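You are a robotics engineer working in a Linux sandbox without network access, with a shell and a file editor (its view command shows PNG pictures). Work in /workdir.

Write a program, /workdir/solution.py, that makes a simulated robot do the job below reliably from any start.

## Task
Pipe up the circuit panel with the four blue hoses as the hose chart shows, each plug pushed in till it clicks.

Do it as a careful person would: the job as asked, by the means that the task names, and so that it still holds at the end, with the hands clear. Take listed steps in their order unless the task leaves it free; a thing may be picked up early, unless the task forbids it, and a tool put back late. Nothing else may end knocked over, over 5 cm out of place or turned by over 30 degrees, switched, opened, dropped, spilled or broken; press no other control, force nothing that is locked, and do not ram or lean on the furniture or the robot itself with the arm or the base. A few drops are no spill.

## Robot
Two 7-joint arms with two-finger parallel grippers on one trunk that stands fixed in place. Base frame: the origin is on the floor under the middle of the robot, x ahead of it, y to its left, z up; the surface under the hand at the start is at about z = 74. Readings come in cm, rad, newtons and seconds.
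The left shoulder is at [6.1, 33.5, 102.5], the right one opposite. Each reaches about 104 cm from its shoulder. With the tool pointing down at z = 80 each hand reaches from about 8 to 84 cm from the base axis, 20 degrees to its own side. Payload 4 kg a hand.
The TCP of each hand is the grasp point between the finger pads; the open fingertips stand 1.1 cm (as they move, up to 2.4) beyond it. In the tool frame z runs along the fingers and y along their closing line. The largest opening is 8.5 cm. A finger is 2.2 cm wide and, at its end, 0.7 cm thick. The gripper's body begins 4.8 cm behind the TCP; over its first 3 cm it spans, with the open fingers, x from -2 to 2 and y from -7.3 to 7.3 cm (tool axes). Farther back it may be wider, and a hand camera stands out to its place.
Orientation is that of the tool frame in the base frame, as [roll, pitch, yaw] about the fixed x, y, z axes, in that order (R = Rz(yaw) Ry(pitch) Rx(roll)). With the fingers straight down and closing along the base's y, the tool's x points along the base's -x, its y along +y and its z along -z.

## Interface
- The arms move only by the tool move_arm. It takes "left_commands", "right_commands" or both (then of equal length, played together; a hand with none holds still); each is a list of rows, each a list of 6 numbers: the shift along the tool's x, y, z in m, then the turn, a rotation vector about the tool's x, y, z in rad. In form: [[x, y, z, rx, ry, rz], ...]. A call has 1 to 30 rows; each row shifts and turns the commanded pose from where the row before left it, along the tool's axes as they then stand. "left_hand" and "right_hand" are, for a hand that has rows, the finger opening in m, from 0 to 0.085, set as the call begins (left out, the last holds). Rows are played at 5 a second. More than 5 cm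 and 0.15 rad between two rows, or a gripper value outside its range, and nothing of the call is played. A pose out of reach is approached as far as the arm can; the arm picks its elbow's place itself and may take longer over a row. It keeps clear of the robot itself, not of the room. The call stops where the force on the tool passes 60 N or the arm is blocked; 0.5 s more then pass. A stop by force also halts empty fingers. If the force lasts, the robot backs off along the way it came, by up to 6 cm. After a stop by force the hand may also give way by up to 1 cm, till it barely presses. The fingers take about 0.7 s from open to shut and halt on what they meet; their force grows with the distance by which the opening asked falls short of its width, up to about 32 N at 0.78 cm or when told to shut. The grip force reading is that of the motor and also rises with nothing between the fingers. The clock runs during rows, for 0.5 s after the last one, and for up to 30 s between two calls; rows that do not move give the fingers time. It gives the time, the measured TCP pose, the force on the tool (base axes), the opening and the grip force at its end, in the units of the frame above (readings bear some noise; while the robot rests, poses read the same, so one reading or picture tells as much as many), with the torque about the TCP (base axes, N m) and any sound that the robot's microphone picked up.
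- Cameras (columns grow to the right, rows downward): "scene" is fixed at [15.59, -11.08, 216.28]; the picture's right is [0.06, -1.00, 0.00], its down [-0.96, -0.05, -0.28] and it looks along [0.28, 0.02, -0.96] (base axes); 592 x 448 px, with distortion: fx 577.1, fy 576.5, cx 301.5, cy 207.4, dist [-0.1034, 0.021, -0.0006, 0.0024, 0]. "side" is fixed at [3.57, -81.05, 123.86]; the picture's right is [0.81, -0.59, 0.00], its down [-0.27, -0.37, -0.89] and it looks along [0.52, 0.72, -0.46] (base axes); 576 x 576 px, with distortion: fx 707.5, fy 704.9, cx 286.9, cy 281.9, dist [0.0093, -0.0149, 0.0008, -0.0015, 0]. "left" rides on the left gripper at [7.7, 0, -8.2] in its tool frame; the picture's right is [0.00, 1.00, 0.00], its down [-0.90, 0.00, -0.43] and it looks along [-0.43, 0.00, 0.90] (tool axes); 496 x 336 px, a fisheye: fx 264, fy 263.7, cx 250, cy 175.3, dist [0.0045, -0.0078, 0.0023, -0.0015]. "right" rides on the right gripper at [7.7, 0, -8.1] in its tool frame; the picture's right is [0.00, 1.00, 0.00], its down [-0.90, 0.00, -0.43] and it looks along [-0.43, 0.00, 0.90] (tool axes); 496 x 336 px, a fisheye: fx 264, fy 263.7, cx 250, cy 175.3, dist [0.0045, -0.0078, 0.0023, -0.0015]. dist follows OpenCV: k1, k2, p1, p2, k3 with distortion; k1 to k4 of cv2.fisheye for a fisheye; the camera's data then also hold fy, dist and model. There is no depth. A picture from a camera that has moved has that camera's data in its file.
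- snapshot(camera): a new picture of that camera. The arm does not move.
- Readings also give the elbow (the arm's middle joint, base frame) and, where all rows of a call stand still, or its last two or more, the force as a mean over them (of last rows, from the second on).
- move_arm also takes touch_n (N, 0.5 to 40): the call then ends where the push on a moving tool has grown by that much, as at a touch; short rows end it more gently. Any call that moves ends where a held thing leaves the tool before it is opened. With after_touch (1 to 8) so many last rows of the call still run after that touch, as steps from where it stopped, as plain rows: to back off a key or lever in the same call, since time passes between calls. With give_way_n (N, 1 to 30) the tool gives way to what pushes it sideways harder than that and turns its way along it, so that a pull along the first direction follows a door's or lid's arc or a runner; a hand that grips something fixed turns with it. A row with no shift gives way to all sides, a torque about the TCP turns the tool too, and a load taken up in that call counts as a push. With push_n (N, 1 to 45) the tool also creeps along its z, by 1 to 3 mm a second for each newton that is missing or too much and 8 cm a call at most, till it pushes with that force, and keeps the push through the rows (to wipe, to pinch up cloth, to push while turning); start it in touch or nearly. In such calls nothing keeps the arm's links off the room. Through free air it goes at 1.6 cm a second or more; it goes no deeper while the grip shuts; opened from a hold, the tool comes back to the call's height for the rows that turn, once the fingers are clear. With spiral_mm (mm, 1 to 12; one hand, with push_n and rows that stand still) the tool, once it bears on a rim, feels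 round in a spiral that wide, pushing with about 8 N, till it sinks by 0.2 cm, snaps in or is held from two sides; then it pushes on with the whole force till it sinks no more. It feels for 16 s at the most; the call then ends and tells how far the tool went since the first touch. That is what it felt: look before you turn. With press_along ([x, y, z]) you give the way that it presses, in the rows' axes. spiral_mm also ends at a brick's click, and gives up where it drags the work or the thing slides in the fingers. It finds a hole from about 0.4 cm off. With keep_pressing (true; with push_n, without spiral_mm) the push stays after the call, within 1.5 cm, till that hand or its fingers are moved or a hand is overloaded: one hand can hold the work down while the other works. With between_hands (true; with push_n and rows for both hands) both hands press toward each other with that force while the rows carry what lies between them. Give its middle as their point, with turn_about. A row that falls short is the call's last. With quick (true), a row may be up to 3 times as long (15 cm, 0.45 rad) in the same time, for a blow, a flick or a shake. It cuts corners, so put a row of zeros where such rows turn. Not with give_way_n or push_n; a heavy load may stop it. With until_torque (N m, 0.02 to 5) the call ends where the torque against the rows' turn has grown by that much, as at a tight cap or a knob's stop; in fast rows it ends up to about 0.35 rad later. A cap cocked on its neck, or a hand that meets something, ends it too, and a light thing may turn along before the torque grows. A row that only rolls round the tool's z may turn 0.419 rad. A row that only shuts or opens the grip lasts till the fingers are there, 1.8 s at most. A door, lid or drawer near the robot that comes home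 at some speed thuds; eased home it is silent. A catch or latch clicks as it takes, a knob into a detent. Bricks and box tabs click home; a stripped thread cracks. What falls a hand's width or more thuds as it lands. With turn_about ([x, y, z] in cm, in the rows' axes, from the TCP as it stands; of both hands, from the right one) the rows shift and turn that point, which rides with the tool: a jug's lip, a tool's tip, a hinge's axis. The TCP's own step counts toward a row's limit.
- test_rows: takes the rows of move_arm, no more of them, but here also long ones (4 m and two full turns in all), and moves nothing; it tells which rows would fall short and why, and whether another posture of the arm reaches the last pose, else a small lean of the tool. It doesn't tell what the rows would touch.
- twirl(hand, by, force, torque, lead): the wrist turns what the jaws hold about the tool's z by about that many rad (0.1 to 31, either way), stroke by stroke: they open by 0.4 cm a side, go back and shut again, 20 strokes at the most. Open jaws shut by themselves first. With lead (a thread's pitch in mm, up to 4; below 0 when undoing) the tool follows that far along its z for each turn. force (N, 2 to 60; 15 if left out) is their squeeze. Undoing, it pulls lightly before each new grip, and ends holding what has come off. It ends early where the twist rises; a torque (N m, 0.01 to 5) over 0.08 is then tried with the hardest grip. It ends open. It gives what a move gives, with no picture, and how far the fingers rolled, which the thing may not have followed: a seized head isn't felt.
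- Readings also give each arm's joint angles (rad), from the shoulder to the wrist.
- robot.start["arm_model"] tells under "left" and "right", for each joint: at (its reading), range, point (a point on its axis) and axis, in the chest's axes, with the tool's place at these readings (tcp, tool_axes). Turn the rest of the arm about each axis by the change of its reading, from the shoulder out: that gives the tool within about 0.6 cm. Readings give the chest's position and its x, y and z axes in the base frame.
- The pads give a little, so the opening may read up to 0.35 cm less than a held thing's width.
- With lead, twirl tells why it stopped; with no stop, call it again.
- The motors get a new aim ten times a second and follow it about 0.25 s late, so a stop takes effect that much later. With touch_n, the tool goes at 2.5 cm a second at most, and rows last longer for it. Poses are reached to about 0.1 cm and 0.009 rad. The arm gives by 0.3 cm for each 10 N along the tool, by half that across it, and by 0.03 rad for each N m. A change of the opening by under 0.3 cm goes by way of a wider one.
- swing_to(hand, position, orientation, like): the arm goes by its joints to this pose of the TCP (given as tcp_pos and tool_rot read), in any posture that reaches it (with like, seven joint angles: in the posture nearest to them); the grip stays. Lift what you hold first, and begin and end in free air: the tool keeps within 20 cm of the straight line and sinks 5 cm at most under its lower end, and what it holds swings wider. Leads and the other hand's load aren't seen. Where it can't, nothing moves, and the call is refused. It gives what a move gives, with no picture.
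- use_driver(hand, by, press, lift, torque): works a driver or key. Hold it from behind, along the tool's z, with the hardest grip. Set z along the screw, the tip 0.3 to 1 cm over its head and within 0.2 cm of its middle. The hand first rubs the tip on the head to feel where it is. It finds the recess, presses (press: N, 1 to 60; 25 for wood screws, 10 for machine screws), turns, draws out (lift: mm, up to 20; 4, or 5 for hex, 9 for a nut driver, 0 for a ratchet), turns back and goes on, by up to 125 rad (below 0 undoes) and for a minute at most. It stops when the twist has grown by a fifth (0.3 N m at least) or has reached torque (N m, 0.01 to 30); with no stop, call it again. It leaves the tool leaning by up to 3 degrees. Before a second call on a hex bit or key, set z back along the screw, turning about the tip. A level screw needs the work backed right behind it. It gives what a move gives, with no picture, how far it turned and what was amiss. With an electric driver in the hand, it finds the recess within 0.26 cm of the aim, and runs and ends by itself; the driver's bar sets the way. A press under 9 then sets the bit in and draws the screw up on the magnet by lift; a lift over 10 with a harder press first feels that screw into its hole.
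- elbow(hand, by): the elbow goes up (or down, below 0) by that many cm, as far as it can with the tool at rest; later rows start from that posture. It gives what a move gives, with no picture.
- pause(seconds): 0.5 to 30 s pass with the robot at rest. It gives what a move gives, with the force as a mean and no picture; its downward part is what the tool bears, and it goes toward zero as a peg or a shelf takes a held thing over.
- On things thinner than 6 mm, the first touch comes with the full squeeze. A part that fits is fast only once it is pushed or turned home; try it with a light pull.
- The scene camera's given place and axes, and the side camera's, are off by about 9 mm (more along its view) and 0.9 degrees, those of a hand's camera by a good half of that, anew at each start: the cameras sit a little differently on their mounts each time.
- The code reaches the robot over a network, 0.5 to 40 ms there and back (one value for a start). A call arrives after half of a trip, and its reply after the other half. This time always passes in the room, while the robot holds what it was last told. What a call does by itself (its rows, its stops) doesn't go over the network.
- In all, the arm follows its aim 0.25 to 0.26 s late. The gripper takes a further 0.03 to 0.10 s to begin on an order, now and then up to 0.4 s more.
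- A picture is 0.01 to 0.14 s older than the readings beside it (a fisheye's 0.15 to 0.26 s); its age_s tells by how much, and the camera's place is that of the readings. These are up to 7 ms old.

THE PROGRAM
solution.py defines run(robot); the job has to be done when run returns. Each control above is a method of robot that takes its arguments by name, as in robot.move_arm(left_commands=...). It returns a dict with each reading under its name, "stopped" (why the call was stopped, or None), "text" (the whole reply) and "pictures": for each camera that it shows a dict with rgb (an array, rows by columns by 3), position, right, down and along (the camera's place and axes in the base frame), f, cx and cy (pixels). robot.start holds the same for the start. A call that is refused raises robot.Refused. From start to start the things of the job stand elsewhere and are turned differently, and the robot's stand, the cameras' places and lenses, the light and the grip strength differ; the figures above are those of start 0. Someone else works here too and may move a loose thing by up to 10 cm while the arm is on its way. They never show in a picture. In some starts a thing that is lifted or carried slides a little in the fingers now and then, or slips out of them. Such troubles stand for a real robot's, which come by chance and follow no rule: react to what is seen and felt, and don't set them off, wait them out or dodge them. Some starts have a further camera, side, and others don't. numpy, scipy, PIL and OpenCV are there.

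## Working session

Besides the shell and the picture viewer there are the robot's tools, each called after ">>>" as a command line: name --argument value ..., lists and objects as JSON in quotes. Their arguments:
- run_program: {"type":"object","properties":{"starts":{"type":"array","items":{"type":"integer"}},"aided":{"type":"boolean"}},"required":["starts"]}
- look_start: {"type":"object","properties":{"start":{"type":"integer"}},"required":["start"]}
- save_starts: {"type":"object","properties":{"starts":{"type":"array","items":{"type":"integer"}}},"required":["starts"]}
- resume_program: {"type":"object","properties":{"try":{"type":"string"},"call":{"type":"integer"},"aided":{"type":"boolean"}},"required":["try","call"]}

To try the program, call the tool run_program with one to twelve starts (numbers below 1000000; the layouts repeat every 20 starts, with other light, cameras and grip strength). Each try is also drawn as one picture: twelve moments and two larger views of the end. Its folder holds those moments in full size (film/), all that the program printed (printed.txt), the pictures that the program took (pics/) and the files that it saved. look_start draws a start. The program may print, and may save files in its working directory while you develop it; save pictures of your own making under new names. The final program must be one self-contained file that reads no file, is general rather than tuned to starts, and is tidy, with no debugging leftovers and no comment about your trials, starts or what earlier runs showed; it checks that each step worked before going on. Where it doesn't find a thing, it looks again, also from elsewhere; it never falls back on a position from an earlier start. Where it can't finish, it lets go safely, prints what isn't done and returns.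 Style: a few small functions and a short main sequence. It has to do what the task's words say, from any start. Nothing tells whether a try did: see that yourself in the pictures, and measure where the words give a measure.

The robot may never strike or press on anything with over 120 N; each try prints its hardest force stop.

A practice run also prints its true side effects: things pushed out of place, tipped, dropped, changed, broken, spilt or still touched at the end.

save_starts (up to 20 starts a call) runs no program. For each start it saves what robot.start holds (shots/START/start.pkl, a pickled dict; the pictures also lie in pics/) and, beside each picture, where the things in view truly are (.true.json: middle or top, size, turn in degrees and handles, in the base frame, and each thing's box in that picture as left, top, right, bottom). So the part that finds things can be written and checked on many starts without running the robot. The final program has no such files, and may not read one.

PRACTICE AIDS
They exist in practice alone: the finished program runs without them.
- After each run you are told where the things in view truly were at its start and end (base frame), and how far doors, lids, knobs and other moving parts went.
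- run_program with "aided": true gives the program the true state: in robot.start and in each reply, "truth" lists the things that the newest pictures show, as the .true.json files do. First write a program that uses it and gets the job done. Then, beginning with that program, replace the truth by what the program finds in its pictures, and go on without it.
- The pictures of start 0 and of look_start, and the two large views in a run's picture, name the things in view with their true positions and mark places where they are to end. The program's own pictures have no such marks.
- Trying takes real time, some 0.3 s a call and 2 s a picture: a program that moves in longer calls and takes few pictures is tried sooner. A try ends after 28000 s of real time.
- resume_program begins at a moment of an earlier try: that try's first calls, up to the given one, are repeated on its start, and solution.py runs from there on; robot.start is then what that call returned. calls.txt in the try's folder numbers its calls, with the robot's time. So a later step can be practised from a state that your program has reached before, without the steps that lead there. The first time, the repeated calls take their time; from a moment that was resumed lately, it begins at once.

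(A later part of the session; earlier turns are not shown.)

```bash
cd /workdir; wc -l src/*; cat src/f_act.py
```

```text
  285 src/a_base.py
   95 src/b_panel.py
   47 src/c_chart.py
  158 src/d_hoses.py
  214 src/e_plan.py
  311 src/f_act.py
  217 src/g_main.py
 1327 total


# ---------------------------------------------------------------- looking

def swing_to_any(hand, poses):
    """Swings to the handiest of these poses; False if none is in reach."""
    now = hand.read("joint angles")
    postures = np.concatenate([hand.chain.postures(p, R, now) for p, R in poses])
    costs = hand.chain.swing_cost(now, postures) + 0.3 * np.abs(postures - now).max(1) + 0.15 * np.abs(postures[:, 2])
    return any(hand.swing(postures[k]) for k in np.argsort(costs)[:3] if costs[k] < np.inf)


def park(hand):
    place = np.array([22, 58 * hand.side, 112])
    return swing_to_any(hand, [(place, tool_axes(55 * hand.side + yaw, 0)) for yaw in (0, 90, 180, 270)])


def look_from(hand, panel, eye, target, yaws=(0, 180)):
    """A picture of a target from as near to a place as the arm gets (both in panel axes, y toward the hand's side)."""
    eye, target = on_panel(panel, np.array([eye, target]) * [1, hand.side, 1])
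    for share in (0, 0.15, 0.3, 0.5, 0.8):
        place = eye + share * (np.array([42, 25 * hand.side, 110]) - eye)
        aim = Rotation.align_vectors(target - place, -UP)[0].as_matrix()
        axes = [aim @ tool_axes(yaw * hand.side, 13) for yaw in yaws]
        if swing_to_any(hand, [(place - R @ CAMERA_IN_TOOL, R) for R in axes]):
            return hand.look()
    raise Trouble(f"the {hand.name} arm finds no place to look from")


# plug: None if only the hose is seen; port: where the hose's other plug is seated, or None; hose: a number for both its ends
LooseEnd = collections.namedtuple("LooseEnd", "plug course port hose")


class Job:
    """What is known of the panel, the chart, the hoses and the work done."""

    def __init__(self, robot):
        self.robot, self.hands = robot, [Hand(robot, name) for name in SIDE]
        self.panel, self.chart, self.pairs = None, None, []
        self.seated, self.tried = set(), []
        self.views, self.ends, self.loops = [], [], []
        self.focus = None  # where the next loose plug is expected
        self.attempts = collections.Counter()

    def free_ports(self):
        return set(sum(self.pairs, ())) - self.seated

    def partner(self, port):
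        return next(b for pair in self.pairs for a, b in (pair, pair[::-1]) if a == port)

    def near_hand(self):
        return self.hands[int(0.7 * self.focus[1] + 0.3 * self.panel[1] < 0)]

    def make_room_for(self, hand):
        for other in self.hands:
            if other is not hand and other.pose()[0][1] * other.side < 56:
                park(other)

    def scene(self):
        return View(self.robot.snapshot(camera="scene")["pictures"]["scene"])

    def find_panel(self):
        self.panel = panel_roughly([View(self.robot.start["pictures"][name]) for name in ("scene", *SIDE)])
        for hand in self.hands:
            if self.panel is None:
                park(hand)
                self.panel = panel_roughly([self.scene(), hand.look()])
        check(self.panel is not None, "the panel is not to be seen")

    def measure_panel(self, hand):
        """Looks at the ports from all round; that gives their places and how the hand's camera sits."""
        self.make_room_for(hand)
        for height in (27, 22, 32):
            hand.mount[:] = 0
            views = [look_from(hand, self.panel, (x, y, height), (5, 0.4 * y, 5), [yaw])
                     for x, y, yaw in ((4, 26, 0), (3, 0, 0), (5, -12, 60), (-8, 3, 120), (10, 10, 180))]
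            guess = self.panel if self.views else panel_roughly(views)
            mounts = [other.mount for other in self.hands if other is hand or other.mount.any()]
            panel, bores = fit_panel(self.panel if guess is None else guess, self.views + views, mounts)
            trace("panel", panel, bores, hand.mount)  #D
            if bores.min() >= 0.6 * len(PORTS) * len(views):
                self.panel, self.views = panel, self.views + views
                return
        raise Trouble("the ports are not seen well enough")

    def chart_views(self, hand):
        for eye in ((-2, 5, 32), (4, -8, 30), (4, 18, 30)):
            yield look_from(hand, self.panel, eye, (32, 0, 14))
        park(hand)
        yield self.scene()

    def read_chart(self, hand):
        for view in self.chart_views(hand):
            self.chart = find_chart(view, self.panel)
            self.pairs = [] if self.chart is None else charted_pairs(view, self.chart)
            trace("chart", self.chart, self.pairs)  #D
            if self.pairs:
                return
        raise Trouble("the chart cannot be read")

    def survey(self):
        """Looks toward the focus from three places and makes out the empty ports, the loose ends and the finished loops."""
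        hand = self.near_hand()
        self.make_room_for(hand)
        hand.rest(width=8.5)
        along = np.array([0, 0.7 * (self.focus[1] - self.panel[1]) * hand.side, 0])
        self.views = [look_from(hand, self.panel, along + eye, along + (2, 0, 0)) for eye in ((0, -14, 40), (-12, 6, 40), (9, 12, 36))]
        self.seated -= {port for port in self.seated if self.looks_empty(port)}
        evidence = [(view, hose_evidence(view, self.panel)) for view in self.views]
        self.loops = [join_halves(*(follow_hose(evidence, self.panel, seat(self.panel, port)) for port in pair))[1]
                      for pair in self.pairs if self.seated >= set(pair)]
        self.ends = list(self.loose_ends(evidence))
        trace("survey", hand.name, len(self.seated), *[f"{'?' * (end.plug is None)}{np.round((end.course[0, :2] if end.plug is None else end.plug[[0, 1, 3, 4]]) - [*self.panel[:2], 0, 0][:2 + 2 * (end.plug is not None)]).astype(int).tolist()}{end.port or end.hose}" for end in self.ends], keep=dict(ends=[tuple(e) for e in self.ends], loops=self.loops, panel=self.panel, chart=self.chart, pairs=self.pairs, focus=self.focus, seated=set(self.seated), tried=list(self.tried), mounts={h.name: h.mount.copy() for h in self.hands}))  #D

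    def looks_empty(self, port):
        bores = sum(sight_bore(view, on_panel(self.panel, PORTS[port]), 0.2) is not None for view in self.views)
        return bores > 1 or bores == 1 and plug_likeness(self.views, seat(self.panel, port)[None])[0] < 0.3

    def loose_ends(self, evidence):
        plugs = [plug for plug in find_plugs(self.views, self.panel)
                 if all(np.linalg.norm((plug - seat(self.panel, port))[:3] * [1, 1, 0.5]) > 1.6 for port in self.seated)]
        ports = [None] * len(plugs) + [port for port in sorted(self.seated) if self.partner(port) not in self.seated]
        anchors = [seat(self.panel, port) for port in ports if port]
        partners = pair_off(evidence, self.panel, plugs, anchors, self.focus[:2])
        for i, (plug, port) in enumerate(zip(plugs + anchors, ports)):
            j, course = partners.get(i) or (i, whole_course(evidence, self.panel, plug))
            if port is None:
                yield LooseEnd(plug, course, ports[j], min(i, j))
            elif i == j:
                yield LooseEnd(None, course[::-1], port, i)

    def obstacles(self, end=None, plugs=()):
        """What is in the way, with these plugs besides; of a loose end's own hose only the far half counts."""
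        plugs = [*plugs, *(seat(self.panel, port) for port in self.seated),
                 *(other.plug for other in self.ends if other is not end and other.plug is not None)]
        courses = {other.hose: other.course for other in self.ends} | ({end.hose: end.course[HALF_STEPS:]} if end else {})
        return Obstacles(self.panel, self.chart, plugs, [*courses.values(), *self.loops], self.tried)

    def anchor(self, end):
        """The place that a loose end's hose leads to."""
        return seat(self.panel, end.port) if end.port else end.course[HALF_STEPS]


# ---------------------------------------------------------------- handling a plug

def holds_plug(hand):
    return 1.0 < hand.read("width") < 1.45


def begin(job, moves):
    """Swings to the start of the best move that its arm accepts as a whole, and returns this move."""
    for move in moves:
        job.make_room_for(move.hand)
        job.tried.append(move.goal if move.plug is None else move.plug)
        if move.hand.swing(move.posture) and move.hand.can_go(poses_of(move)[0]):
            return move
        trace("not accepted", move.hand.name, move.posture)  #D
    raise Trouble("no arm gets there")


def take(job, move, end):
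    """Checks the plug of a loose end from close by and grips it, gently at first; or grips its hose."""
    hand, place, by_plug = move.hand, move.plug, move.plug is end.plug
    check(hand.go(approach_path(move.grip, place)[1], step=4.5, width=OPENING, rest=1), "the way to the plug is barred")
    if by_plug:
        view = hand.look()
        place, _ = fit_plug([view, *job.views], job.panel, place, 0.15)
        trace("check", place - move.plug, plug_likeness([view], place[None])[0], keep=dict(plug=place))  #D
        check(plug_likeness([view], place[None])[0] > 0.5, "the plug is no longer where it was")
    pose = move.grip.pose(place)
    if hand.go(backed(pose, 0, 1.8), step=2.5, rest=1, touch_n=10):
        hand.go(pose, step=0.45, touch_n=8)
    trace("down", hand.pose()[0] - pose[0], hand.read("ft_force"))  #D
    check(hand.pose()[0][2] < pose[0][2] + 0.35, "something lies under the fingers")
    for width in (1.2, 0.5 if by_plug else 0.1):
        hand.rest(width=width)
        trace("width", hand.read("width"), hand.read("grip_force"))  #D
        check(hand.read("width") < (1.45 if by_plug else 1.32), "the fingers meet something else")
    check(holds_plug(hand) if by_plug else 0.17 < hand.read("width") < 0.7, "the fingers missed")
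    hand.load = move.grip, job.anchor(end)
    job.ends = [other for other in job.ends if other.hose != end.hose]


def carry(hand, path):
    check(hand.go(*path, rest=1) and holds_plug(hand), "the plug was lost or caught on the way")


def true_grip(hand, grip):
    """How the plug really sits in the fingers, from the rims of its collar and its body; as taken if the hose hides them."""
    view, (p, R) = hand.look(), hand.pose()
    trials = grid(np.arange(-1, 1, 0.025), np.radians(np.arange(-20, 35))).reshape(-1, 2, 1, 1)
    across = np.array([0.0, 1.0, 0.0])
    normal = np.cross(grip.tip_way, across)
    middle, tilt = grip.middle + trials[:, 0] * normal, trials[:, 1]
    way, out = np.cos(tilt) * grip.tip_way + np.sin(tilt) * normal, np.cos(tilt) * normal - np.sin(tilt) * grip.tip_way
    angles = np.radians([-40, -30, -15, 15, 30, 40])[:, None]
    arc = np.cos(angles) * out + np.sin(angles) * across
    red, blue = chroma(view.rgb, 25)
    collar, black = np.clip((blue - red) / 0.6, 0, 1), View(view.picture).maps[..., 0]

    def mean(image, along, radius, gap=0.0):
        return view.sample(image, p + (middle + along * way + radius * arc + gap * out) @ R.T).mean(1)

    score = (mean(collar, -1.45, 0.52, -0.1) - mean(collar, -1.45, 0.52, 0.1)
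             + mean(black, 1.3, 0.53, -0.1) - mean(black, 1.3, 0.53, 0.1) + mean(black, 0, 0.6)) / 3
    score -= trials[:, :, 0, 0] ** 2 @ [0.15, 0.4]
    offset, tilt = np.average(trials[:, :, 0, 0], 0, np.maximum(score - score.max() + 0.04, 0))
    trace("held", offset, np.degrees(tilt), score.max(), hand.read("width"))  #D
    return Grip(grip.slant - np.degrees(tilt), grip.middle + offset * normal) if score.max() > 0.53 else grip


def wipe_port(hand, pose):
    """Strokes outward with the plug's tip just over a port, to push aside a hose that lies on it."""
    p, R = backed(pose, 0, 1.2)
    hand.go((p, R), step=0.5, touch_n=3)
    for yaw in (0, 180, 90, 270):
        hand.go((p + np.r_[1.8 * heading(yaw), 0], R), (p, R), step=0.5, touch_n=4)


def seating_pose(hand, obstacles, grip, goal):
    """The pose that seats a held plug, turned about the port as far as need be for the hand to fit."""
    for yaw in (0, 15, -15, 30, -30, 45, -45):
        turned = goal + [0, 0, 0, yaw, 0]
        pose = grip.pose(turned)
        if obstacles.fits(grip, turned) and hand.can_go([backed(pose, 0, 3), pose]):
            trace("turned", yaw) if yaw else None  #D
            return pose
    raise Trouble("the plug has turned too far in the fingers")


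def plug_in(job, move, port):
    """Sets the held plug straight over its port, feels for the bore, pushes until it clicks, and lets go."""
    hand, grip = move.hand, move.grip
    job.tried.append(move.goal)
    for attempt in range(3):
        carry(hand, [backed(grip.pose(move.goal), 0, 3.7)])
        grip = true_grip(hand, move.grip)
        pose = seating_pose(hand, job.obstacles(), grip, move.goal)
        check(hand.go(backed(pose, 0, 3), backed(pose, 0, 1.6), step=0.7, rest=1, touch_n=10), "the way to the port is barred")
        if attempt:
            wipe_port(hand, pose)
        hand.heard.clear()
        began = hand.reply["time_s"]  #D
        hand.rest(2, push_n=20, spiral_mm=6, press_along=grip.tip_way.tolist())
        trace("pushed", hand.pose()[0] - pose[0], hand.heard, round(hand.reply["time_s"] - began, 1))  #D
        if any("snap" in sound for sound in hand.heard):
            job.seated.add(port)
            return withdraw(hand, job.obstacles())
        hand.go(backed(hand.pose(), 0, 2), step=0.7)
    raise Trouble("the plug does not click")


def hook_on(hand):
    """The corner of the hand on which a taut hose has caught, and the way it pulls."""
    hand.pause(1)
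    force, moment = (hand.read(what) @ hand.pose()[1] for what in ("ft_force", "moment"))
    return HOOKS[np.linalg.norm(np.cross(HOOKS, force) - 100 * moment, axis=1).argmin()], unit(hand.read("ft_force"))


def shedding_paths(hand, foot):
    """Paths that slacken a caught loop and draw the hook out of it sideways; a hook on top is rolled toward the loop first."""
    (hook, pull), (p, R) = hook_on(hand), hand.pose()
    side, taut = unit(hook * [1, 1, 0]), p + R @ hook - foot
    reach = np.linalg.norm(taut) - 3.5
    trace("SNAG", hook, pull, taut, hand.read("ft_force"))  #D
    for roll in sorted((0, 70, -70, 110, -110), key=lambda roll: abs(roll) / 70 + (UP - pull) @ R @ turn("z", roll) @ side):
        rolled = R @ turn("z", roll)
        away = unit(unit(taut) - 1.3 * rolled @ side)
        height = max(reach * away[2], TABLE_Z + 14.5 + rolled[2] @ hook - foot[2])
        slack = foot + np.r_[np.sqrt(max(reach ** 2 - height ** 2, 25)) * unit(away[:2]), height] - rolled @ hook
        yield [(slack, rolled), (slack + 6 * away + 12 * UP, rolled)]


def withdraw(hand, obstacles):
    """Leaves a seated plug so gently that its hose cannot pull it out, and sheds the hose if it has caught on the hand."""
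    pose, (grip, anchor) = hand.pose(), hand.load
    foot, path = (grip.place(*pose)[:3] + anchor[:3]) / 2 + PLUG_TAIL * UP, leaving_path(pose, 6)
    hand.rest(width=OPENING)
    hand.load = None
    hand.go(backed(pose, 2.3, 0.3), step=0.5, touch_n=6)
    for _ in range(4):
        if hand.go(*path, step=0.3, touch_n=3):
            return
        if not hand.reply["stopped"]:
            path = [backed(hand.pose(), -3, 14)]
            trace("SNAG reach")  #D
        elif shed := next((shed for shed in shedding_paths(hand, foot) if obstacles.clear(*shed[0]) and hand.can_go(shed)), None):
            hand.go(shed[0], step=1, touch_n=4)
            path = shed[1:]
    hand.go(*path, step=1)


def let_go(hand, width=OPENING):
    hand.rest(width=width)
    hand.load = None
    hand.go(*leaving_path(hand.pose(), 0), step=2.5)


def lower_and_let_go(hand):
    hand.go(backed(hand.pose(), 0, TABLE_Z + 3 - hand.pose()[0][2]), step=0.5, touch_n=4)
    let_go(hand)


def put_down(move):
    """Follows a move's path and sets the load down at its goal; if it is held up, it is set down where it is."""
    hand, pose = move.hand, move.grip.pose(move.goal)
    if hand.go(*move.path, backed(pose, 0, 1.5), touch_n=7):
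        hand.go(pose, step=0.45, touch_n=5)
        let_go(hand, width=4.2)
    else:
        lower_and_let_go(hand)
```

```bash
cd /workdir; cat src/g_main.py; cat dev/build.py
```

```text
# ---------------------------------------------------------------- choosing the next move

EASY = 3.0  # the most that may speak against taking a plug as it lies
TABLE_EDGE = -14  # in panel axes; a plug that dangles from a hand should come down before it


def easy_grips(obstacles, plug):
    """The slanted grips, with their costs, that take a plug without trouble."""
    costs = [] if plug is None else [(grip, obstacles.cost(grip, plug) + abs(plug[4]) / 15) for grip in SLANTED]
    return [(grip, cost) for grip, cost in costs if cost < EASY]


def plan_lifting(hand, obstacles, plug, course, count=5):
    """Moves that take a plug and lift its whole hose off the table."""
    centre = obstacles.panel[:2]
    middle = np.clip(course.mean(0)[:2], centre - (4, 42), centre + (12, 42))
    outward = 0.15 * abs(middle[1] - centre[1])
    moves = [Move(cost + outward + 0.05 * abs(shift), hand, grip, plug, lifting_path(grip, plug, middle + (shift, 0)))
             for grip, cost in easy_grips(obstacles, plug) for shift in (0, 6, -6)]
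    return best_moves(obstacles, moves, count)


def plan_second_plug(job, obstacles, plug, first, count=5):
    """Moves that plug in the second end of a hose seated in the first port; the loop is to lie off the free ports and the hand."""
    anchor, second = seat(job.panel, first), job.partner(first)
    span = (anchor - seat(job.panel, second))[:2]
    across = heading(bearing(span) + 90)
    away = across * np.sign(sum(across @ (anchor - seat(job.panel, port))[:2] for port in job.free_ports() - {first, second}))
    moves = [Move(take_cost + cost, hand, grip, plug, carry_path(grip, plug, goal, anchor), goal)
             for grip, take_cost in easy_grips(obstacles, plug)
             for goal, cost in seats_and_costs(obstacles, grip, second, away + span / 10) for hand in job.hands]
    return best_moves(obstacles, moves, count)


def judge_spots(spots, plan):
    """The spots, each with the cost of the move that `plan` finds from there added, the best first."""
    judged = [(cost + min([move.cost for move in plan(spot)] + [10]), spot) for cost, spot in spots]
    return sorted(judged, key=lambda spot: spot[0])


def plan_laying(job, hand, grip, pair):
    """Moves that lay a hanging hose from a free spot to one port of a pair, each with that port and that spot."""
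    obstacles, options = job.obstacles(), []
    for port in pair:
        anchor = seat(job.panel, port)
        later = job.obstacles(plugs=[anchor])
        spots = [(cost, spot) for cost, spot in free_spots(later, anchor, (22, 25, 28, 31), 4) if (spot[1] - job.panel[1]) * hand.side > 0]
        for cost, spot in judge_spots(spots[:6], lambda spot: plan_second_plug(job, later, spot, port, 1))[:2]:
            moves = [Move(cost + more + abs(twist) / 60, hand, grip, None, laying_path(grip, spot, goal, twist), goal)
                     for goal, more in seats_and_costs(obstacles, grip, port, heading(spot[3])) for twist in (0, 60, -60, 120, -120)]
            options += [(move, port, spot) for move in best_moves(obstacles, moves, 3)]
            trace("laying", port, spot - [*job.panel[:3], 0, 0], cost, [(round(float(m.cost), 1), int(m.goal[3])) for m, _, s in options if s is spot])  #D
    return sorted(options, key=lambda option: option[0].cost)[:8]


def plan_lay_out(job, end):
    """Moves that pick an awkward end up by its plug or its hose and lay it where it is easy to take."""
    obstacles, anchor = job.obstacles(end), job.anchor(end)
    if end.port:
        spots = judge_spots(free_spots(obstacles, anchor, (22, 26, 29), 2)[:12],
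                            lambda spot: plan_second_plug(job, obstacles, spot, end.port, 1))
    else:
        spots = judge_spots(free_spots(obstacles, anchor, (12, 18, 24), 2)[:24:3],
                            lambda spot: plan_lifting(job.near_hand(), obstacles, spot, end.course, 1))
    moves, with_plug = [], job.obstacles(end, [] if end.plug is None else [end.plug])
    for (handle, distance), grip in itertools.product(handles(job.panel, end.plug, end.course), UPRIGHT):
        take_cost = with_plug.cost(grip, handle) + 0.2 * distance + 1 if distance else obstacles.cost(grip, handle)
        for cost, spot in spots if take_cost < np.inf else []:
            outward = np.r_[spot[:2] - anchor[:2], 0, 0, 0]
            spare = HOSE_LENGTH - distance - 6 - np.linalg.norm(outward) if end.port else 0
            over, goal = (spot - max(back, -spare) * unit(outward) for back in (0, min(distance, 5)))
            path = carry_path(grip, handle, over, anchor) + [backed(grip.pose(over), 0, 4 + min(distance, 8))]
            overhang = max(job.panel[0] + TABLE_EDGE + distance - spot[0], 0)
            moves += [Move(take_cost + cost + obstacles.cost(grip, goal) + overhang / 2, hand, grip, handle, path, goal)
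                      for hand in job.hands]
    return best_moves(obstacles, moves)


def plan_putting_back(job, hand):
    """Moves that lay the plug that a hand holds on a free spot, or else stand it there on its tip."""
    (grip, anchor), obstacles = hand.load, job.obstacles()
    start = grip.place(*hand.pose())
    moves = [Move(cost + more, hand, grip, None, carry_path(grip, start, goal, anchor), goal)
             for cost, spot in free_spots(obstacles, anchor, (16, 22, 28), 2)
             for goal, more in ((spot, 0), (np.r_[spot[:3] + 1.2 * UP, start[3], -45], 3))]
    return best_moves(obstacles, moves, swing=False)


# ---------------------------------------------------------------- the steps of the job

def end_of(move, ends):
    """The loose end that a move takes."""
    return min(ends, key=lambda end: -1 if end.plug is move.plug else
               np.linalg.norm(end.course[:HALF_STEPS] - move.plug[:3], axis=1).min())


def plug_first_end(job, pair, ends, lifts):
    """Lifts a free hose, lays its lower end ready on the table and plugs the upper one in."""
    lift = begin(job, lifts)
    hand = lift.hand
    trace("lift", lift.cost, lift.plug - [*job.panel[:3], 0, 0], lift.grip.slant)  #D
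    take(job, lift, end_of(lift, ends))
    carry(hand, lift.path)
    options = plan_laying(job, hand, lift.grip, pair)
    lay = begin(job, [move for move, _, _ in options])
    _, port, job.focus = next(option for option in options if option[0] is lay)
    trace("lay", port, job.focus - [*job.panel[:3], 0, 0], lay.cost, lay.goal[3], "top", round(lay.grip.place(*lay.path[0])[3] % 360), lay.posture)  #D
    hand.load = lay.grip, job.focus
    hand.pause(5)  # till the hose hangs still
    carry(hand, lay.path[1:])
    plug_in(job, lay, port)


def plug_second_end(job, end, moves):
    move = begin(job, moves)
    trace("second", move.hand.name, move.cost, move.goal[3], move.grip.slant, move.posture)  #D
    take(job, move, end)
    carry(move.hand, move.path)
    plug_in(job, move, job.partner(end.port))


def lay_out(job, ends):
    move = begin(job, best_of(plan_lay_out(job, end) for end in ends))
    end = end_of(move, ends)
    trace("lay out", move.hand.name, move.cost, move.plug - [*job.panel[:3], 0, 0], move.goal - [*job.panel[:3], 0, 0], move.plug is end.plug)  #D
    take(job, move, end)
    job.focus = move.goal
    job.tried.append(move.goal)
    put_down(move)


def free_hand(job, hand):
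    """Lays down what the hand still holds, and brings it up from the table."""
    if hand.load and holds_plug(hand):
        move = next((move for move in plan_putting_back(job, hand) if hand.can_go(poses_of(move)[0])), None)
        trace("put back", None if move is None else move.goal - [*job.panel[:3], 0, 0])  #D
        if move:
            put_down(move)
        else:
            lower_and_let_go(hand)
    elif hand.pose()[0][2] < CARRY_Z + 5:
        let_go(hand)
    elif not hand.load:
        return
    hand.load, job.focus = None, hand.pose()[0]


def advance(job, pair):
    """Does the next step toward joining a pair of ports, or turns the focus to where a hose may be."""
    if job.seated & set(pair):
        ends = [end for end in job.ends if end.port in pair]
    else:
        ends = [end for end in job.ends if end.port is None and abs(end.plug[1] - job.focus[1]) < 32]
    if not ends:
        job.focus = on_panel(job.panel, (0, 31 * ((job.attempts[pair] - 1) % 3 - 1), 0))
    elif ends[0].plug is None and np.linalg.norm(ends[0].course[0, :2] - job.focus[:2]) > 10:
        job.focus = ends[0].course[0]
    elif ends[0].port and (moves := plan_second_plug(job, job.obstacles(ends[0]), ends[0].plug, ends[0].port)):
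        plug_second_end(job, ends[0], moves)
    elif not ends[0].port and (moves := best_of(plan_lifting(job.near_hand(), job.obstacles(end), end.plug, end.course) for end in ends)):
        plug_first_end(job, pair, ends, moves)
    else:
        lay_out(job, ends)


def open_pair(job):
    """The pair to work on and its side: right before left, inner before outer, and one that gives trouble last; or None."""
    outer_right, inner_right, inner_left, outer_left = sorted(job.pairs, key=lambda pair: sum(PORTS[port][1] for port in pair))
    order = (inner_right, -1), (outer_right, -1), (inner_left, 1), (outer_left, 1)
    return min(((pair, side) for pair, side in order if set(pair) - job.seated),
               key=lambda entry: job.attempts[entry[0]] // 14, default=(None, 0))


def connect_all(job):
    """Joins the pairs step by step, looking afresh before each step and once more at the end."""
    pair = None
    for _ in range(50):
        before, (pair, side) = pair, open_pair(job)
        if pair != before:
            job.focus = on_panel(job.panel, (0, 31 * side, 0))
        try:
            job.survey()
            if open_pair(job)[0] != pair:
                continue
            if pair is None:
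                return
            job.attempts[pair] += 1
            advance(job, pair)
        except (Trouble, job.robot.Refused) as trouble:
            trace("TROUBLE", trouble)  #D
            for hand in job.hands:
                free_hand(job, hand)


def report(job):
    for pair in job.pairs:
        empty = [port for port in pair if port not in job.seated]
        print(" to ".join(pair), f"is NOT done: no plug in {' and '.join(empty)}." if empty else "is done.")
    if not job.pairs:
        print("No hose is plugged in.")


def run(robot):
    job = Job(robot)
    try:
        job.find_panel()
        for hand in job.hands:
            job.measure_panel(hand)
        job.read_chart(job.hands[1])
        connect_all(job)
    except Trouble as trouble:
        print(f"Stopped: {trouble}.")
    for hand in job.hands:
        park(hand)
    report(job)
import sys,glob,re
src=''.join(open(f).read() for f in sorted(glob.glob('/workdir/src/*.py')))
if sys.argv[1:]==['final']:
    src=''.join(l for l in src.splitlines(True) if not l.rstrip().endswith('#D'))
else:
    for f in sys.argv[1:]: src+=open(f).read()
    src+=open('/workdir/dev/hook.py').read()
open('/workdir/solution.py','w').write(src); compile(src,'solution.py','exec'); print(len(src.splitlines()),'lines')
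```

```bash
cd /workdir; cat src/a_base.py src/b_panel.py src/c_chart.py
```

```text
"""Pipes up the circuit panel as its hose chart shows.

The hand cameras measure the panel, read the chart and trace the hoses. For each pair of ports a hand lifts a hose
clear of the others, lays its lower end on a free spot and pushes the upper plug in until it clicks; then the other
plug follows. The table is looked over afresh before each step. Lengths are in cm, angles in degrees, joints in rad.
"""
import collections
import functools
import heapq
import itertools

import cv2
import numpy as np
from scipy.optimize import least_squares
from scipy.spatial.transform import Rotation

UP = np.array([0.0, 0.0, 1.0])
TABLE_Z = 74.0
SIDE = {"left": 1, "right": -1}
CAMERA_IN_TOOL = np.array([7.7, 0.0, -8.2])
MAST = (-5.0, 0.0)


class Trouble(Exception):
    """A step did not work out; the hand has to be freed and the step tried anew."""


def check(good, trouble):
    if not good:
        raise Trouble(trouble)


# ---------------------------------------------------------------- geometry

def unit(v):
    return v / (np.linalg.norm(v, axis=-1, keepdims=True) + 1e-12)


def turn(axis, degrees):
    return Rotation.from_euler(axis, degrees, degrees=True).as_matrix()


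def tool_axes(yaw, lean):
    """Fingers down, then leaned toward the camera's side and turned about the vertical."""
    return turn("z", yaw) @ np.diag([-1.0, 1.0, -1.0]) @ turn("y", lean)


def heading(degrees):
    return np.array([np.cos(np.radians(degrees)), np.sin(np.radians(degrees))])


def bearing(v):
    return np.degrees(np.arctan2(v[1], v[0]))


def wrapped(degrees):
    return (degrees + 180) % 360 - 180


def grid(*axes):
    return np.stack(np.meshgrid(*axes, indexing="ij"), -1)


def chroma(rgb, floor=8):
    """Redness and blueness against green, which hardly depend on the brightness."""
    log = np.log(rgb.astype(np.float32) + floor)
    return log[..., 0] - log[..., 1], log[..., 2] - log[..., 1]


class View:
    """One picture with its camera; `mount` is the correction of the camera's given place."""

    def __init__(self, picture, mount=None):
        self.picture = picture
        self.rgb = picture["rgb"]
        self.clear = np.ones(self.rgb.shape[:2], np.float32)
        self.mount = np.zeros(6) if mount is None else mount
        u, _, vt = np.linalg.svd(np.array([picture[k] for k in ("right", "down", "along")], float).T)
        self.given = np.array(picture["position"], float), u @ vt

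    def place(self, mount=None):
        mount = self.mount if mount is None else mount
        p, R = self.given
        return p + R @ mount[:3], R @ Rotation.from_rotvec(mount[3:]).as_matrix()

    def project(self, points, mount=None):
        p, R = self.place(mount)
        x, y, z = np.moveaxis((points - p) @ R, -1, 0)
        k = self.picture["dist"]
        if self.picture["model"] == "fisheye":
            r = np.hypot(x, y) + 1e-9
            angle = np.minimum(np.arctan2(r, z), 1.6)
            scale = angle * np.polyval([k[3], k[2], k[1], k[0], 1], angle ** 2) / r
            u, v = x * scale, y * scale
        else:
            x, y = (np.clip(c / np.maximum(z, 1e-3), -1.2, 1.2) for c in (x, y))
            r2 = x * x + y * y
            scale = np.polyval([k[4], k[1], k[0], 1], r2)
            u = x * scale + 2 * k[2] * x * y + k[3] * (r2 + 2 * x * x)
            v = y * scale + 2 * k[3] * x * y + k[2] * (r2 + 2 * y * y)
        return np.stack([self.picture["f"] * u + self.picture["cx"], self.picture["fy"] * v + self.picture["cy"]], -1)

    def paint(self, image, points, value):
        """Fills the outline of the convex body with these points in a map of this picture."""
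        cv2.fillConvexPoly(image, cv2.convexHull(np.rint(self.project(points)).astype(np.int32)), value)

    def maps(self):
        """For each pixel: how black it is, how much it looks like a hose, and whether the view is clear."""
        value = self.rgb.max(2).astype(np.float32)
        around = cv2.morphologyEx(cv2.GaussianBlur(value, (0, 0), 1.5), cv2.MORPH_CLOSE, np.ones((41, 41)))
        black = np.clip((0.76 - value / np.maximum(around, 0.7 * np.median(value))) / 0.46, 0, 1)
        red, blue = chroma(cv2.GaussianBlur(self.rgb, (0, 0), 0.7), 25)
        hose = cv2.morphologyEx(blue - red, cv2.MORPH_TOPHAT, np.ones((13, 13))) * np.clip((blue - red) / 0.2, 0, 1)
        hose = np.clip(hose / max(0.3, np.percentile(hose, 99.7)), 0, 1)
        return (np.dstack([black * (1 - hose), hose, np.ones_like(hose)]) * self.clear[..., None]).astype(np.float32)

    def sample(self, image, points, outside=0.0):
        """The values of a map of this picture at points of the room."""
        uv = self.project(points).astype(np.float32).reshape(-1, 2)
        rows = np.resize(uv, (len(uv) // 1000 + 1, min(len(uv), 1000), 2))
        values = cv2.remap(image, rows[..., 0], rows[..., 1], cv2.INTER_LINEAR, borderValue=(outside,) * 4)
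        return values.reshape(-1, *image.shape[2:])[:len(uv)].reshape(*points.shape[:-1], *image.shape[2:])


# ---------------------------------------------------------------- arms

class Chain:
    """The kinematics of one arm, for many sets of joint angles at once."""

    def __init__(self, start, name):
        model = start["arm_model"][name]
        origin, axes = np.array(start["chest position"]), np.array(start["chest axes"])
        self.at, self.range = np.array(model["at"]), np.array(model["range"])
        self.point, self.axis = np.array(model["point"]) @ axes + origin, unit(np.array(model["axis"]) @ axes)
        self.tcp, self.tool = np.array(model["tcp"]) @ axes + origin, (np.array(model["tool_axes"]) @ axes).T
        self.posts = np.array([MAST, self.point[1, :2] * [1, -0.9]])

    def forward(self, q):
        """TCP, tool axes, and a point and the direction of each joint's axis."""
        R, t = np.tile(np.eye(3), (len(q), 1, 1)), np.zeros((len(q), 3))
        points, axes = [], []
        for point, axis, angle in zip(self.point, self.axis, (q - self.at).T):
            points.append(R @ point + t)
            axes.append(R @ axis)
            R = R @ Rotation.from_rotvec(angle[:, None] * axis).as_matrix()
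            t = points[-1] - R @ point
        return R @ self.tcp + t, R @ self.tool, np.stack(points, 1), np.stack(axes, 1)

    def step(self, q, p, R, damping=1e-3):
        """The least joint motion toward a pose, and how far off the pose was."""
        tcp, tool, points, axes = self.forward(q)
        twist = Rotation.from_matrix(R @ tool.transpose(0, 2, 1)).as_rotvec()
        error = np.concatenate([(p - tcp) / 30, twist], 1)
        J = np.concatenate([np.cross(axes, tcp[:, None] - points) / 30, axes], 2)
        dq = (J @ np.linalg.solve(J.transpose(0, 2, 1) @ J + damping * np.eye(6), error[..., None]))[..., 0]
        return q + dq / np.maximum(1, np.abs(dq).max(1, keepdims=True) / 0.5), np.linalg.norm(error, axis=1)

    def margin(self, q):
        """How far the joints are from their stops, and the elbow from being stretched."""
        return np.minimum(np.minimum(q - self.range[:, 0], self.range[:, 1] - q).min(-1), q[..., 3] - 0.25)

    def strain(self, q):
        """What speaks against postures: joints near their stops, a low or twisted elbow, links by the mast or the other arm."""
        joints, margin = self.forward(q)[2], self.margin(q)
        links = np.concatenate([np.linspace(joints[:, 1], joints[:, 3], 4), np.linspace(joints[:, 3], joints[:, 5], 4)])
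        room = np.linalg.norm(links[:, :, None, :2] - self.posts, axis=-1).min((0, 2))
        strain = (5 * np.maximum(0.3 - margin, 0) + 0.08 * np.maximum(110 - joints[:, 3, 2], 0)
                  + 0.1 * np.maximum(21 - room, 0) + np.maximum(np.abs(q[:, 2]) - 1.7, 0) * np.maximum(3 - 4 * q[:, 1], 0))
        return np.where((margin > 0.08) & (joints[:, 3, 2] > 97) & (room > 14), strain, np.inf)

    def swing_cost(self, start, postures):
        """The worst strain on the way to each of these postures, and a little for the length of the way."""
        strains = self.strain(np.linspace(start, postures, 5)[2:].reshape(-1, 7)).reshape(3, -1)
        return strains.max(0) + 0.08 * np.abs(postures - start).max(1)

    def postures(self, p, R, near):
        """Elbow-up postures that reach a pose, with the elbow in many places."""
        q = np.array([near] + [[0.5 * s, 0.7, s, 1.4, -0.5 * s, 1.4, roll]
                               for s in np.linspace(-1.8, 1.8, 13) for roll in (-2.2, 0, 2.2)])
        for _ in range(25):
            q, error = self.step(q, p, R)
        q = (q + np.pi) % (2 * np.pi) - np.pi
        found = []
        for posture in q[(error < 2e-3) & (self.margin(q) > 0.1) & (q[:, 1] > 0) & (q[:, 5] > 0.15)]:
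            if all(np.abs(posture - other).max() > 0.2 for other in found):
                found.append(posture)
        return np.array(found).reshape(-1, 7)


def finger_boxes(width):
    """Boxes (low corner, high corner) in tool axes that hold the two fingers at an opening."""
    h = width / 2
    dz = np.sqrt(5.75 ** 2 - (h - 0.55) ** 2) - 5.72
    one = np.array([[(-1.1, h, dz - 1.35), (1.1, h + 0.8, dz + 2.38)], [(-1.35, h + 0.5, dz - 1.4), (1.35, h + 1.5, dz + 0.7)],
                    [(-1.95, h, dz - 3.4), (1.95, h + 3.2, dz - 1.3)], [(-1.95, 0, -5), (1.95, min(h + 4.6, 7.3), dz - 3.4)]])
    return np.concatenate([one, np.sort(one * [1, -1, 1], 1)])


def box_points(box, spacing):
    """Points on the faces of a box."""
    points = grid(*[np.linspace(low, high, int((high - low) / spacing) + 2) for low, high in zip(*box)]).reshape(-1, 3)
    return points[((points == box[0]) | (points == box[1])).any(1)]


def between(poses, step, angle):
    """Positions and axes at even steps (cm, rad) from the first pose through the others."""
    pieces = [tuple(part[None] for part in poses[0])]
    for (p0, R0), (p1, R1) in zip(poses, poses[1:]):
        twist = Rotation.from_matrix(R0.T @ R1).as_rotvec()
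        count = int(max(np.linalg.norm(p1 - p0) / step, np.linalg.norm(twist) / angle)) + 1
        shares = np.arange(1, count + 1)[:, None] / count
        pieces.append((p0 + shares * (p1 - p0), R0 @ Rotation.from_rotvec(shares * twist).as_matrix()))
    return tuple(np.concatenate(part) for part in zip(*pieces))


def rows_through(poses, step, angle):
    """Rows for move_arm that lead from the first pose through the others."""
    p, R = between(poses, step, angle)
    shifts = (np.diff(p, axis=0)[:, None] @ R[:-1])[:, 0] / 100
    return np.c_[shifts, Rotation.from_matrix(R[:-1].transpose(0, 2, 1) @ R[1:]).as_rotvec()].tolist()


class Hand:
    """One arm with its gripper and camera."""

    def __init__(self, robot, name):
        self.robot, self.name, self.side = robot, name, SIDE[name]
        self.chain = Chain(robot.start, name)
        self.mount = np.zeros(6)
        self.reply = robot.start
        self.heard = []
        self.load = None  # while it holds a hose: the grip, and where the hose's other end is

    def read(self, what):
        return np.array(self.reply[f"{self.name}_{what}"], float)

    def pose(self):
        return self.read("tcp_pos"), Rotation.from_euler("xyz", self.read("tool_rot")).as_matrix()

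    def note(self, reply):
        """Keeps a reply; returns whether the motion ran to its end."""
        self.reply = reply
        self.heard += [line for line in reply["text"].splitlines() if line.startswith("heard")]
        return not reply["stopped"] and "out of reach" not in reply["text"]

    def play(self, rows, width=None, **options):
        if width is not None:
            options[f"{self.name}_hand"] = width / 100
        return all(self.note(self.robot.move_arm(**{f"{self.name}_commands": rows[i:i + 30]}, **options))
                   for i in range(0, len(rows), 30))

    def go(self, *poses, step=3, rest=0, **options):
        return self.play(rows_through([self.pose(), *poses], step, 0.14) + [[0] * 6] * rest, **options)

    def rest(self, rows=1, **options):
        self.play([[0] * 6] * rows, **options)

    def pause(self, seconds):
        self.note(self.robot.pause(seconds=seconds))

    def can_go(self, poses):
        rows = rows_through([self.pose(), *poses], 100, 3)
        try:
            return "every row is in reach" in self.robot.test_rows(**{f"{self.name}_commands": rows})["text"]
        except self.robot.Refused:
            return False

    def swing(self, posture, in_stages=True):
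        """Goes to a posture by the joints, high over the table also in two stages; returns whether it got there."""
        p, R = (x[0] for x in self.chain.forward(posture[None])[:2])
        try:
            return self.note(self.robot.swing_to(hand=self.name, position=p.tolist(), like=posture.tolist(),
                                                 orientation=Rotation.from_matrix(R).as_euler("xyz").tolist()))
        except self.robot.Refused:
            halfway = (self.read("joint angles") + posture) / 2
            high = self.chain.forward(halfway[None])[0][0, 2] > TABLE_Z + 43
            return in_stages and high and self.swing(halfway, False) and self.swing(posture, False)

    def look(self):
        view = View(self.robot.snapshot(camera=self.name)["pictures"][self.name], self.mount)
        p, R = self.pose()
        for box in finger_boxes(float(self.read("width"))):
            view.paint(view.clear, p + box_points(box, 1.0) @ R.T, 0)
        return view


# ---------------------------------------------------------------- the panel
# Panel axes: origin on the table under port A, x toward the chart, y toward the gauge.

PORTS = {"AIR": (10.7, 15.3, 6.65), "REAR": (11.0, 3.3, 7.25), "FRONT": (11.0, -9.7, 7.25), "G": (0.2, 15.3, 5.85),
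         "P": (0, 5, 6.25), "A": (0, 0, 6.25), "B": (0, -5, 6.25), "IN": (0, -13, 5.65), "OUT": (0, -19, 5.65)}
PARTS = {"plate": (5.1, -1.2, 11.2, 22.0, 1.25), "air": (10.7, 15.3, 2.2, 2.8, 4.85), "valve": (0, 0, 2.0, 7.5, 4.45),
         "throttle": (0, -16, 1.8, 5.0, 3.85), "coil": (0, 8.7, 1.5, 1.2, 4.1), "gauge": (0.2, 17, 1.8, 3.2, 4.1),
         "rear": (11, 3.3, 1.6, 1.6, 5.45), "front": (11, -9.7, 1.6, 1.6, 5.45), "barrel": (11, -3.2, 1.2, 5, 4.8),
         "rod": (11, -15, 0.4, 4, 3.9), "knob": (11, -19.3, 0.9, 1.2, 4.4),
         "screw": (0, -16, 0.7, 0.7, 4.8)}  # middle, half sizes, height


def block_colours(rgb):
    """Maps of what is red, blue and yellow."""
    red, blue = chroma(rgb)
    return np.stack([(red > 0.5) & (blue > -0.45), (blue > 0.22) & (red < -0.25),
                     (blue < -0.42) & (red > -0.05) & (red < 0.45)], -1).astype(np.float32)


def panel_roughly(views):
    """(x, y, z, yaw) of the panel from its three coloured blocks, or None."""
    floor = grid(np.arange(15, 75, 0.5), np.arange(-50, 50, 0.5), [TABLE_Z + 4.4])[:, :, 0]
    colours = np.max([view.sample(block_colours(view.rgb), floor) for view in views], 0)
    around = grid(*[np.arange(-48, 49) * 0.5] * 2)
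    best, found = 0.35, None
    for yaw in range(-30, 31, 2):
        local, score = around @ turn("z", yaw)[:2, :2], 0
        for k, part in enumerate(("air", "valve", "throttle")):
            beyond = (np.abs(local - PARTS[part][:2]) - PARTS[part][2:4]).max(-1)
            inside, rim = beyond < 0, (beyond >= 0) & (beyond < 2)
            kernel = inside / inside.sum() - rim / rim.sum()
            score = score + cv2.filter2D(colours[..., k], -1, kernel, borderType=cv2.BORDER_CONSTANT) / 3
        if score.max() > best:
            best, found = score.max(), np.r_[floor.reshape(-1, 3)[score.argmax(), :2], TABLE_Z, yaw]
    return found


def on_panel(panel, points):
    return np.asarray(points, float) @ turn("z", panel[3]).T + panel[:3]


def part_points(panel, name):
    x, y, half_x, half_y, top = PARTS[name]
    return on_panel(panel, box_points([(x - half_x, y - half_y, 1.25), (x + half_x, y + half_y, top)], 1.0))


def ground(panel, points, margin=0.0):
    """The height of the table or the panel under points, with the panel's parts widened by a margin."""
    local = (points - panel[:3]) @ turn("z", panel[3])
    height = np.zeros(points.shape[:-1])
    for x, y, half_x, half_y, top in [*PARTS.values(), *[(x, y, 0.75, 0.75, z) for x, y, z in PORTS.values()]]:
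        inside = (np.abs(local[..., 0] - x) < half_x + margin) & (np.abs(local[..., 1] - y) < half_y + margin)
        height = np.maximum(height, inside * top)
    return panel[2] + height


def sight_bore(view, port, reach):
    """The pixel of the dark bore in its bright ring within reach of a port's place, or None."""
    ticks = np.arange(-round(reach / 0.04) - 14, round(reach / 0.04) + 15) * 0.04
    patch = view.sample(view.rgb.mean(2, dtype=np.float32), port + grid(ticks, ticks, [0])[:, :, 0])
    radius = np.linalg.norm(grid(*[np.arange(-14, 15) * 0.04] * 2), axis=-1)
    ring = np.clip((radius - 0.32) / 0.25 + 0.5, 0, 1).astype(np.float32)
    scores = cv2.matchTemplate(patch, ring, cv2.TM_CCOEFF_NORMED, mask=(radius < 0.56).astype(np.float32))
    scores = np.where(np.abs(scores) <= 1, scores, 0)
    i, j = np.unravel_index(scores[2:-2, 2:-2].argmax(), (len(scores) - 4,) * 2)
    near = scores[i:i + 5, j:j + 5]
    if near[2, 2] < max(0.85, near.max()):
        return None
    spot = np.average(grid(np.arange(i, i + 5), np.arange(j, j + 5)), (0, 1), np.maximum(near - near.max() + 0.04, 0))
    return view.project(port + np.r_[(spot - len(scores) // 2) * 0.04, 0])


def fit_panel(panel, views, mounts):
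    """Fits the panel's place and the cameras' mounts (in place) to the bores that the views show.

    Returns the panel and, for each mount, the number of bores that agree with it."""
    owner = [next(k for k, mount in enumerate(mounts) if view.mount is mount) for view in views]
    for reach, scale in ((1.8, 3.0), (0.7, 2.0), (0.5, 1.5)):
        sights = [(k, view, i, sight_bore(view, port, reach)) for k, view in zip(owner, views)
                  for i, port in enumerate(on_panel(panel, list(PORTS.values())))]
        sights = [sight for sight in sights if sight[3] is not None]

        def misfit(x):
            ports, trial = on_panel(x[:4], list(PORTS.values())), x[4:].reshape(-1, 6)
            return np.concatenate([(trial * [0.1, 0.1, 0.1, 6, 6, 6]).ravel()]
                                  + [view.project(ports[i], trial[k]) - uv for k, view, i, uv in sights])

        fit = least_squares(misfit, np.concatenate([panel, *mounts]), loss="cauchy", f_scale=scale, x_scale="jac")
        panel = fit.x[:4]
        for mount, value in zip(mounts, fit.x[4:].reshape(-1, 6)):
            mount[:] = value
    good = np.abs(fit.fun[6 * len(mounts):]).reshape(-1, 2).max(1) < 2.5
    return panel, np.bincount([sight[0] for sight, ok in zip(sights, good) if ok], minlength=len(mounts))


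# ---------------------------------------------------------------- the chart
# It leans back on its stand and shows the panel a little smaller. Its place is (x, y, yaw) of its lower edge.

CHART_LEAN, CHART_SCALE, CHART_ORIGIN = np.radians(29), 0.885, np.array([12.0, 1.0])


def on_chart(chart, points):
    """Where the chart (or each of many charts) shows these points of the panel."""
    up, left = np.moveaxis(points * CHART_SCALE + CHART_ORIGIN, -1, 0)
    x, y, yaw = (c.reshape(c.shape + (1,) * up.ndim) for c in np.moveaxis(chart, -1, 0))
    back, cos, sin = up * np.sin(CHART_LEAN), np.cos(np.radians(yaw)), np.sin(np.radians(yaw))
    return np.stack(np.broadcast_arrays(x + back * cos - left * sin, y + back * sin + left * cos,
                                        TABLE_Z + up * np.cos(CHART_LEAN)), -1)


def find_chart(view, panel):
    """The chart's place from the three coloured blocks drawn on it, or None."""
    red, blue = chroma(cv2.GaussianBlur(view.rgb, (0, 0), 0.8))
    square = np.array([(1, 0.6), (1, -0.6), (-1, 0.6), (-1, -0.6), (0.6, 1), (-0.6, 1), (0.6, -1), (-0.6, -1)])
    charts = grid(panel[0] + np.arange(13, 50, 1.5), np.arange(-45, 45, 1.5), np.arange(-40, 41, 5)).reshape(-1, 3)
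    for gap, step in ((1.1, 0.4), (0.6, 0.1), (0.4, 0)):
        score = 1
        for part, colour in (("air", red), ("valve", blue - red), ("throttle", -blue)):
            middle, half = np.reshape(PARTS[part][:4], (2, 2))
            inside, outside = (view.sample(colour, on_chart(charts, middle + square * (half + d))) for d in (-gap, gap))
            score = score * np.maximum(np.sort(inside - outside)[:, :7].mean(1), 0)
        chart = charts[score.argmax()]
        charts = chart + grid(*[np.arange(-5, 6) * step] * 3).reshape(-1, 3) * [1, 1, 3]
    return chart if score.max() > 0.02 else None


def charted_pairs(view, chart):
    """The four pairs of ports that the chart joins by straight or bowed blue lines; none if they are not plain."""
    red, blue = chroma(view.rgb)
    lines = cv2.dilate(cv2.morphologyEx(blue - red, cv2.MORPH_TOPHAT, np.ones((9, 9))), np.ones((3, 3)))
    t, bows = np.linspace(0, 1, 40)[:, None], np.arange(-8, 8.1, 0.25)[:, None, None]
    strength = {}
    for pair in itertools.combinations(PORTS, 2):
        a, b = (np.array(PORTS[name][:2], float) for name in pair)
        paths = a + t * (b - a) + 4 * t * (1 - t) * bows * unit(b - a)[::-1] * [1, -1]
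        between = np.minimum(t, 1 - t)[:, 0] * np.linalg.norm(b - a) > 1.1
        strength[pair] = np.percentile(view.sample(lines, on_chart(chart, paths[:, between])), 6, axis=1).max()
    best = sorted(strength, key=strength.get, reverse=True)
    distinct = strength[best[3]] > max(0.15, 2.5 * strength[best[4]])
    return best[:4] if distinct and len(set(sum(best[:4], ()))) == 8 else []
```

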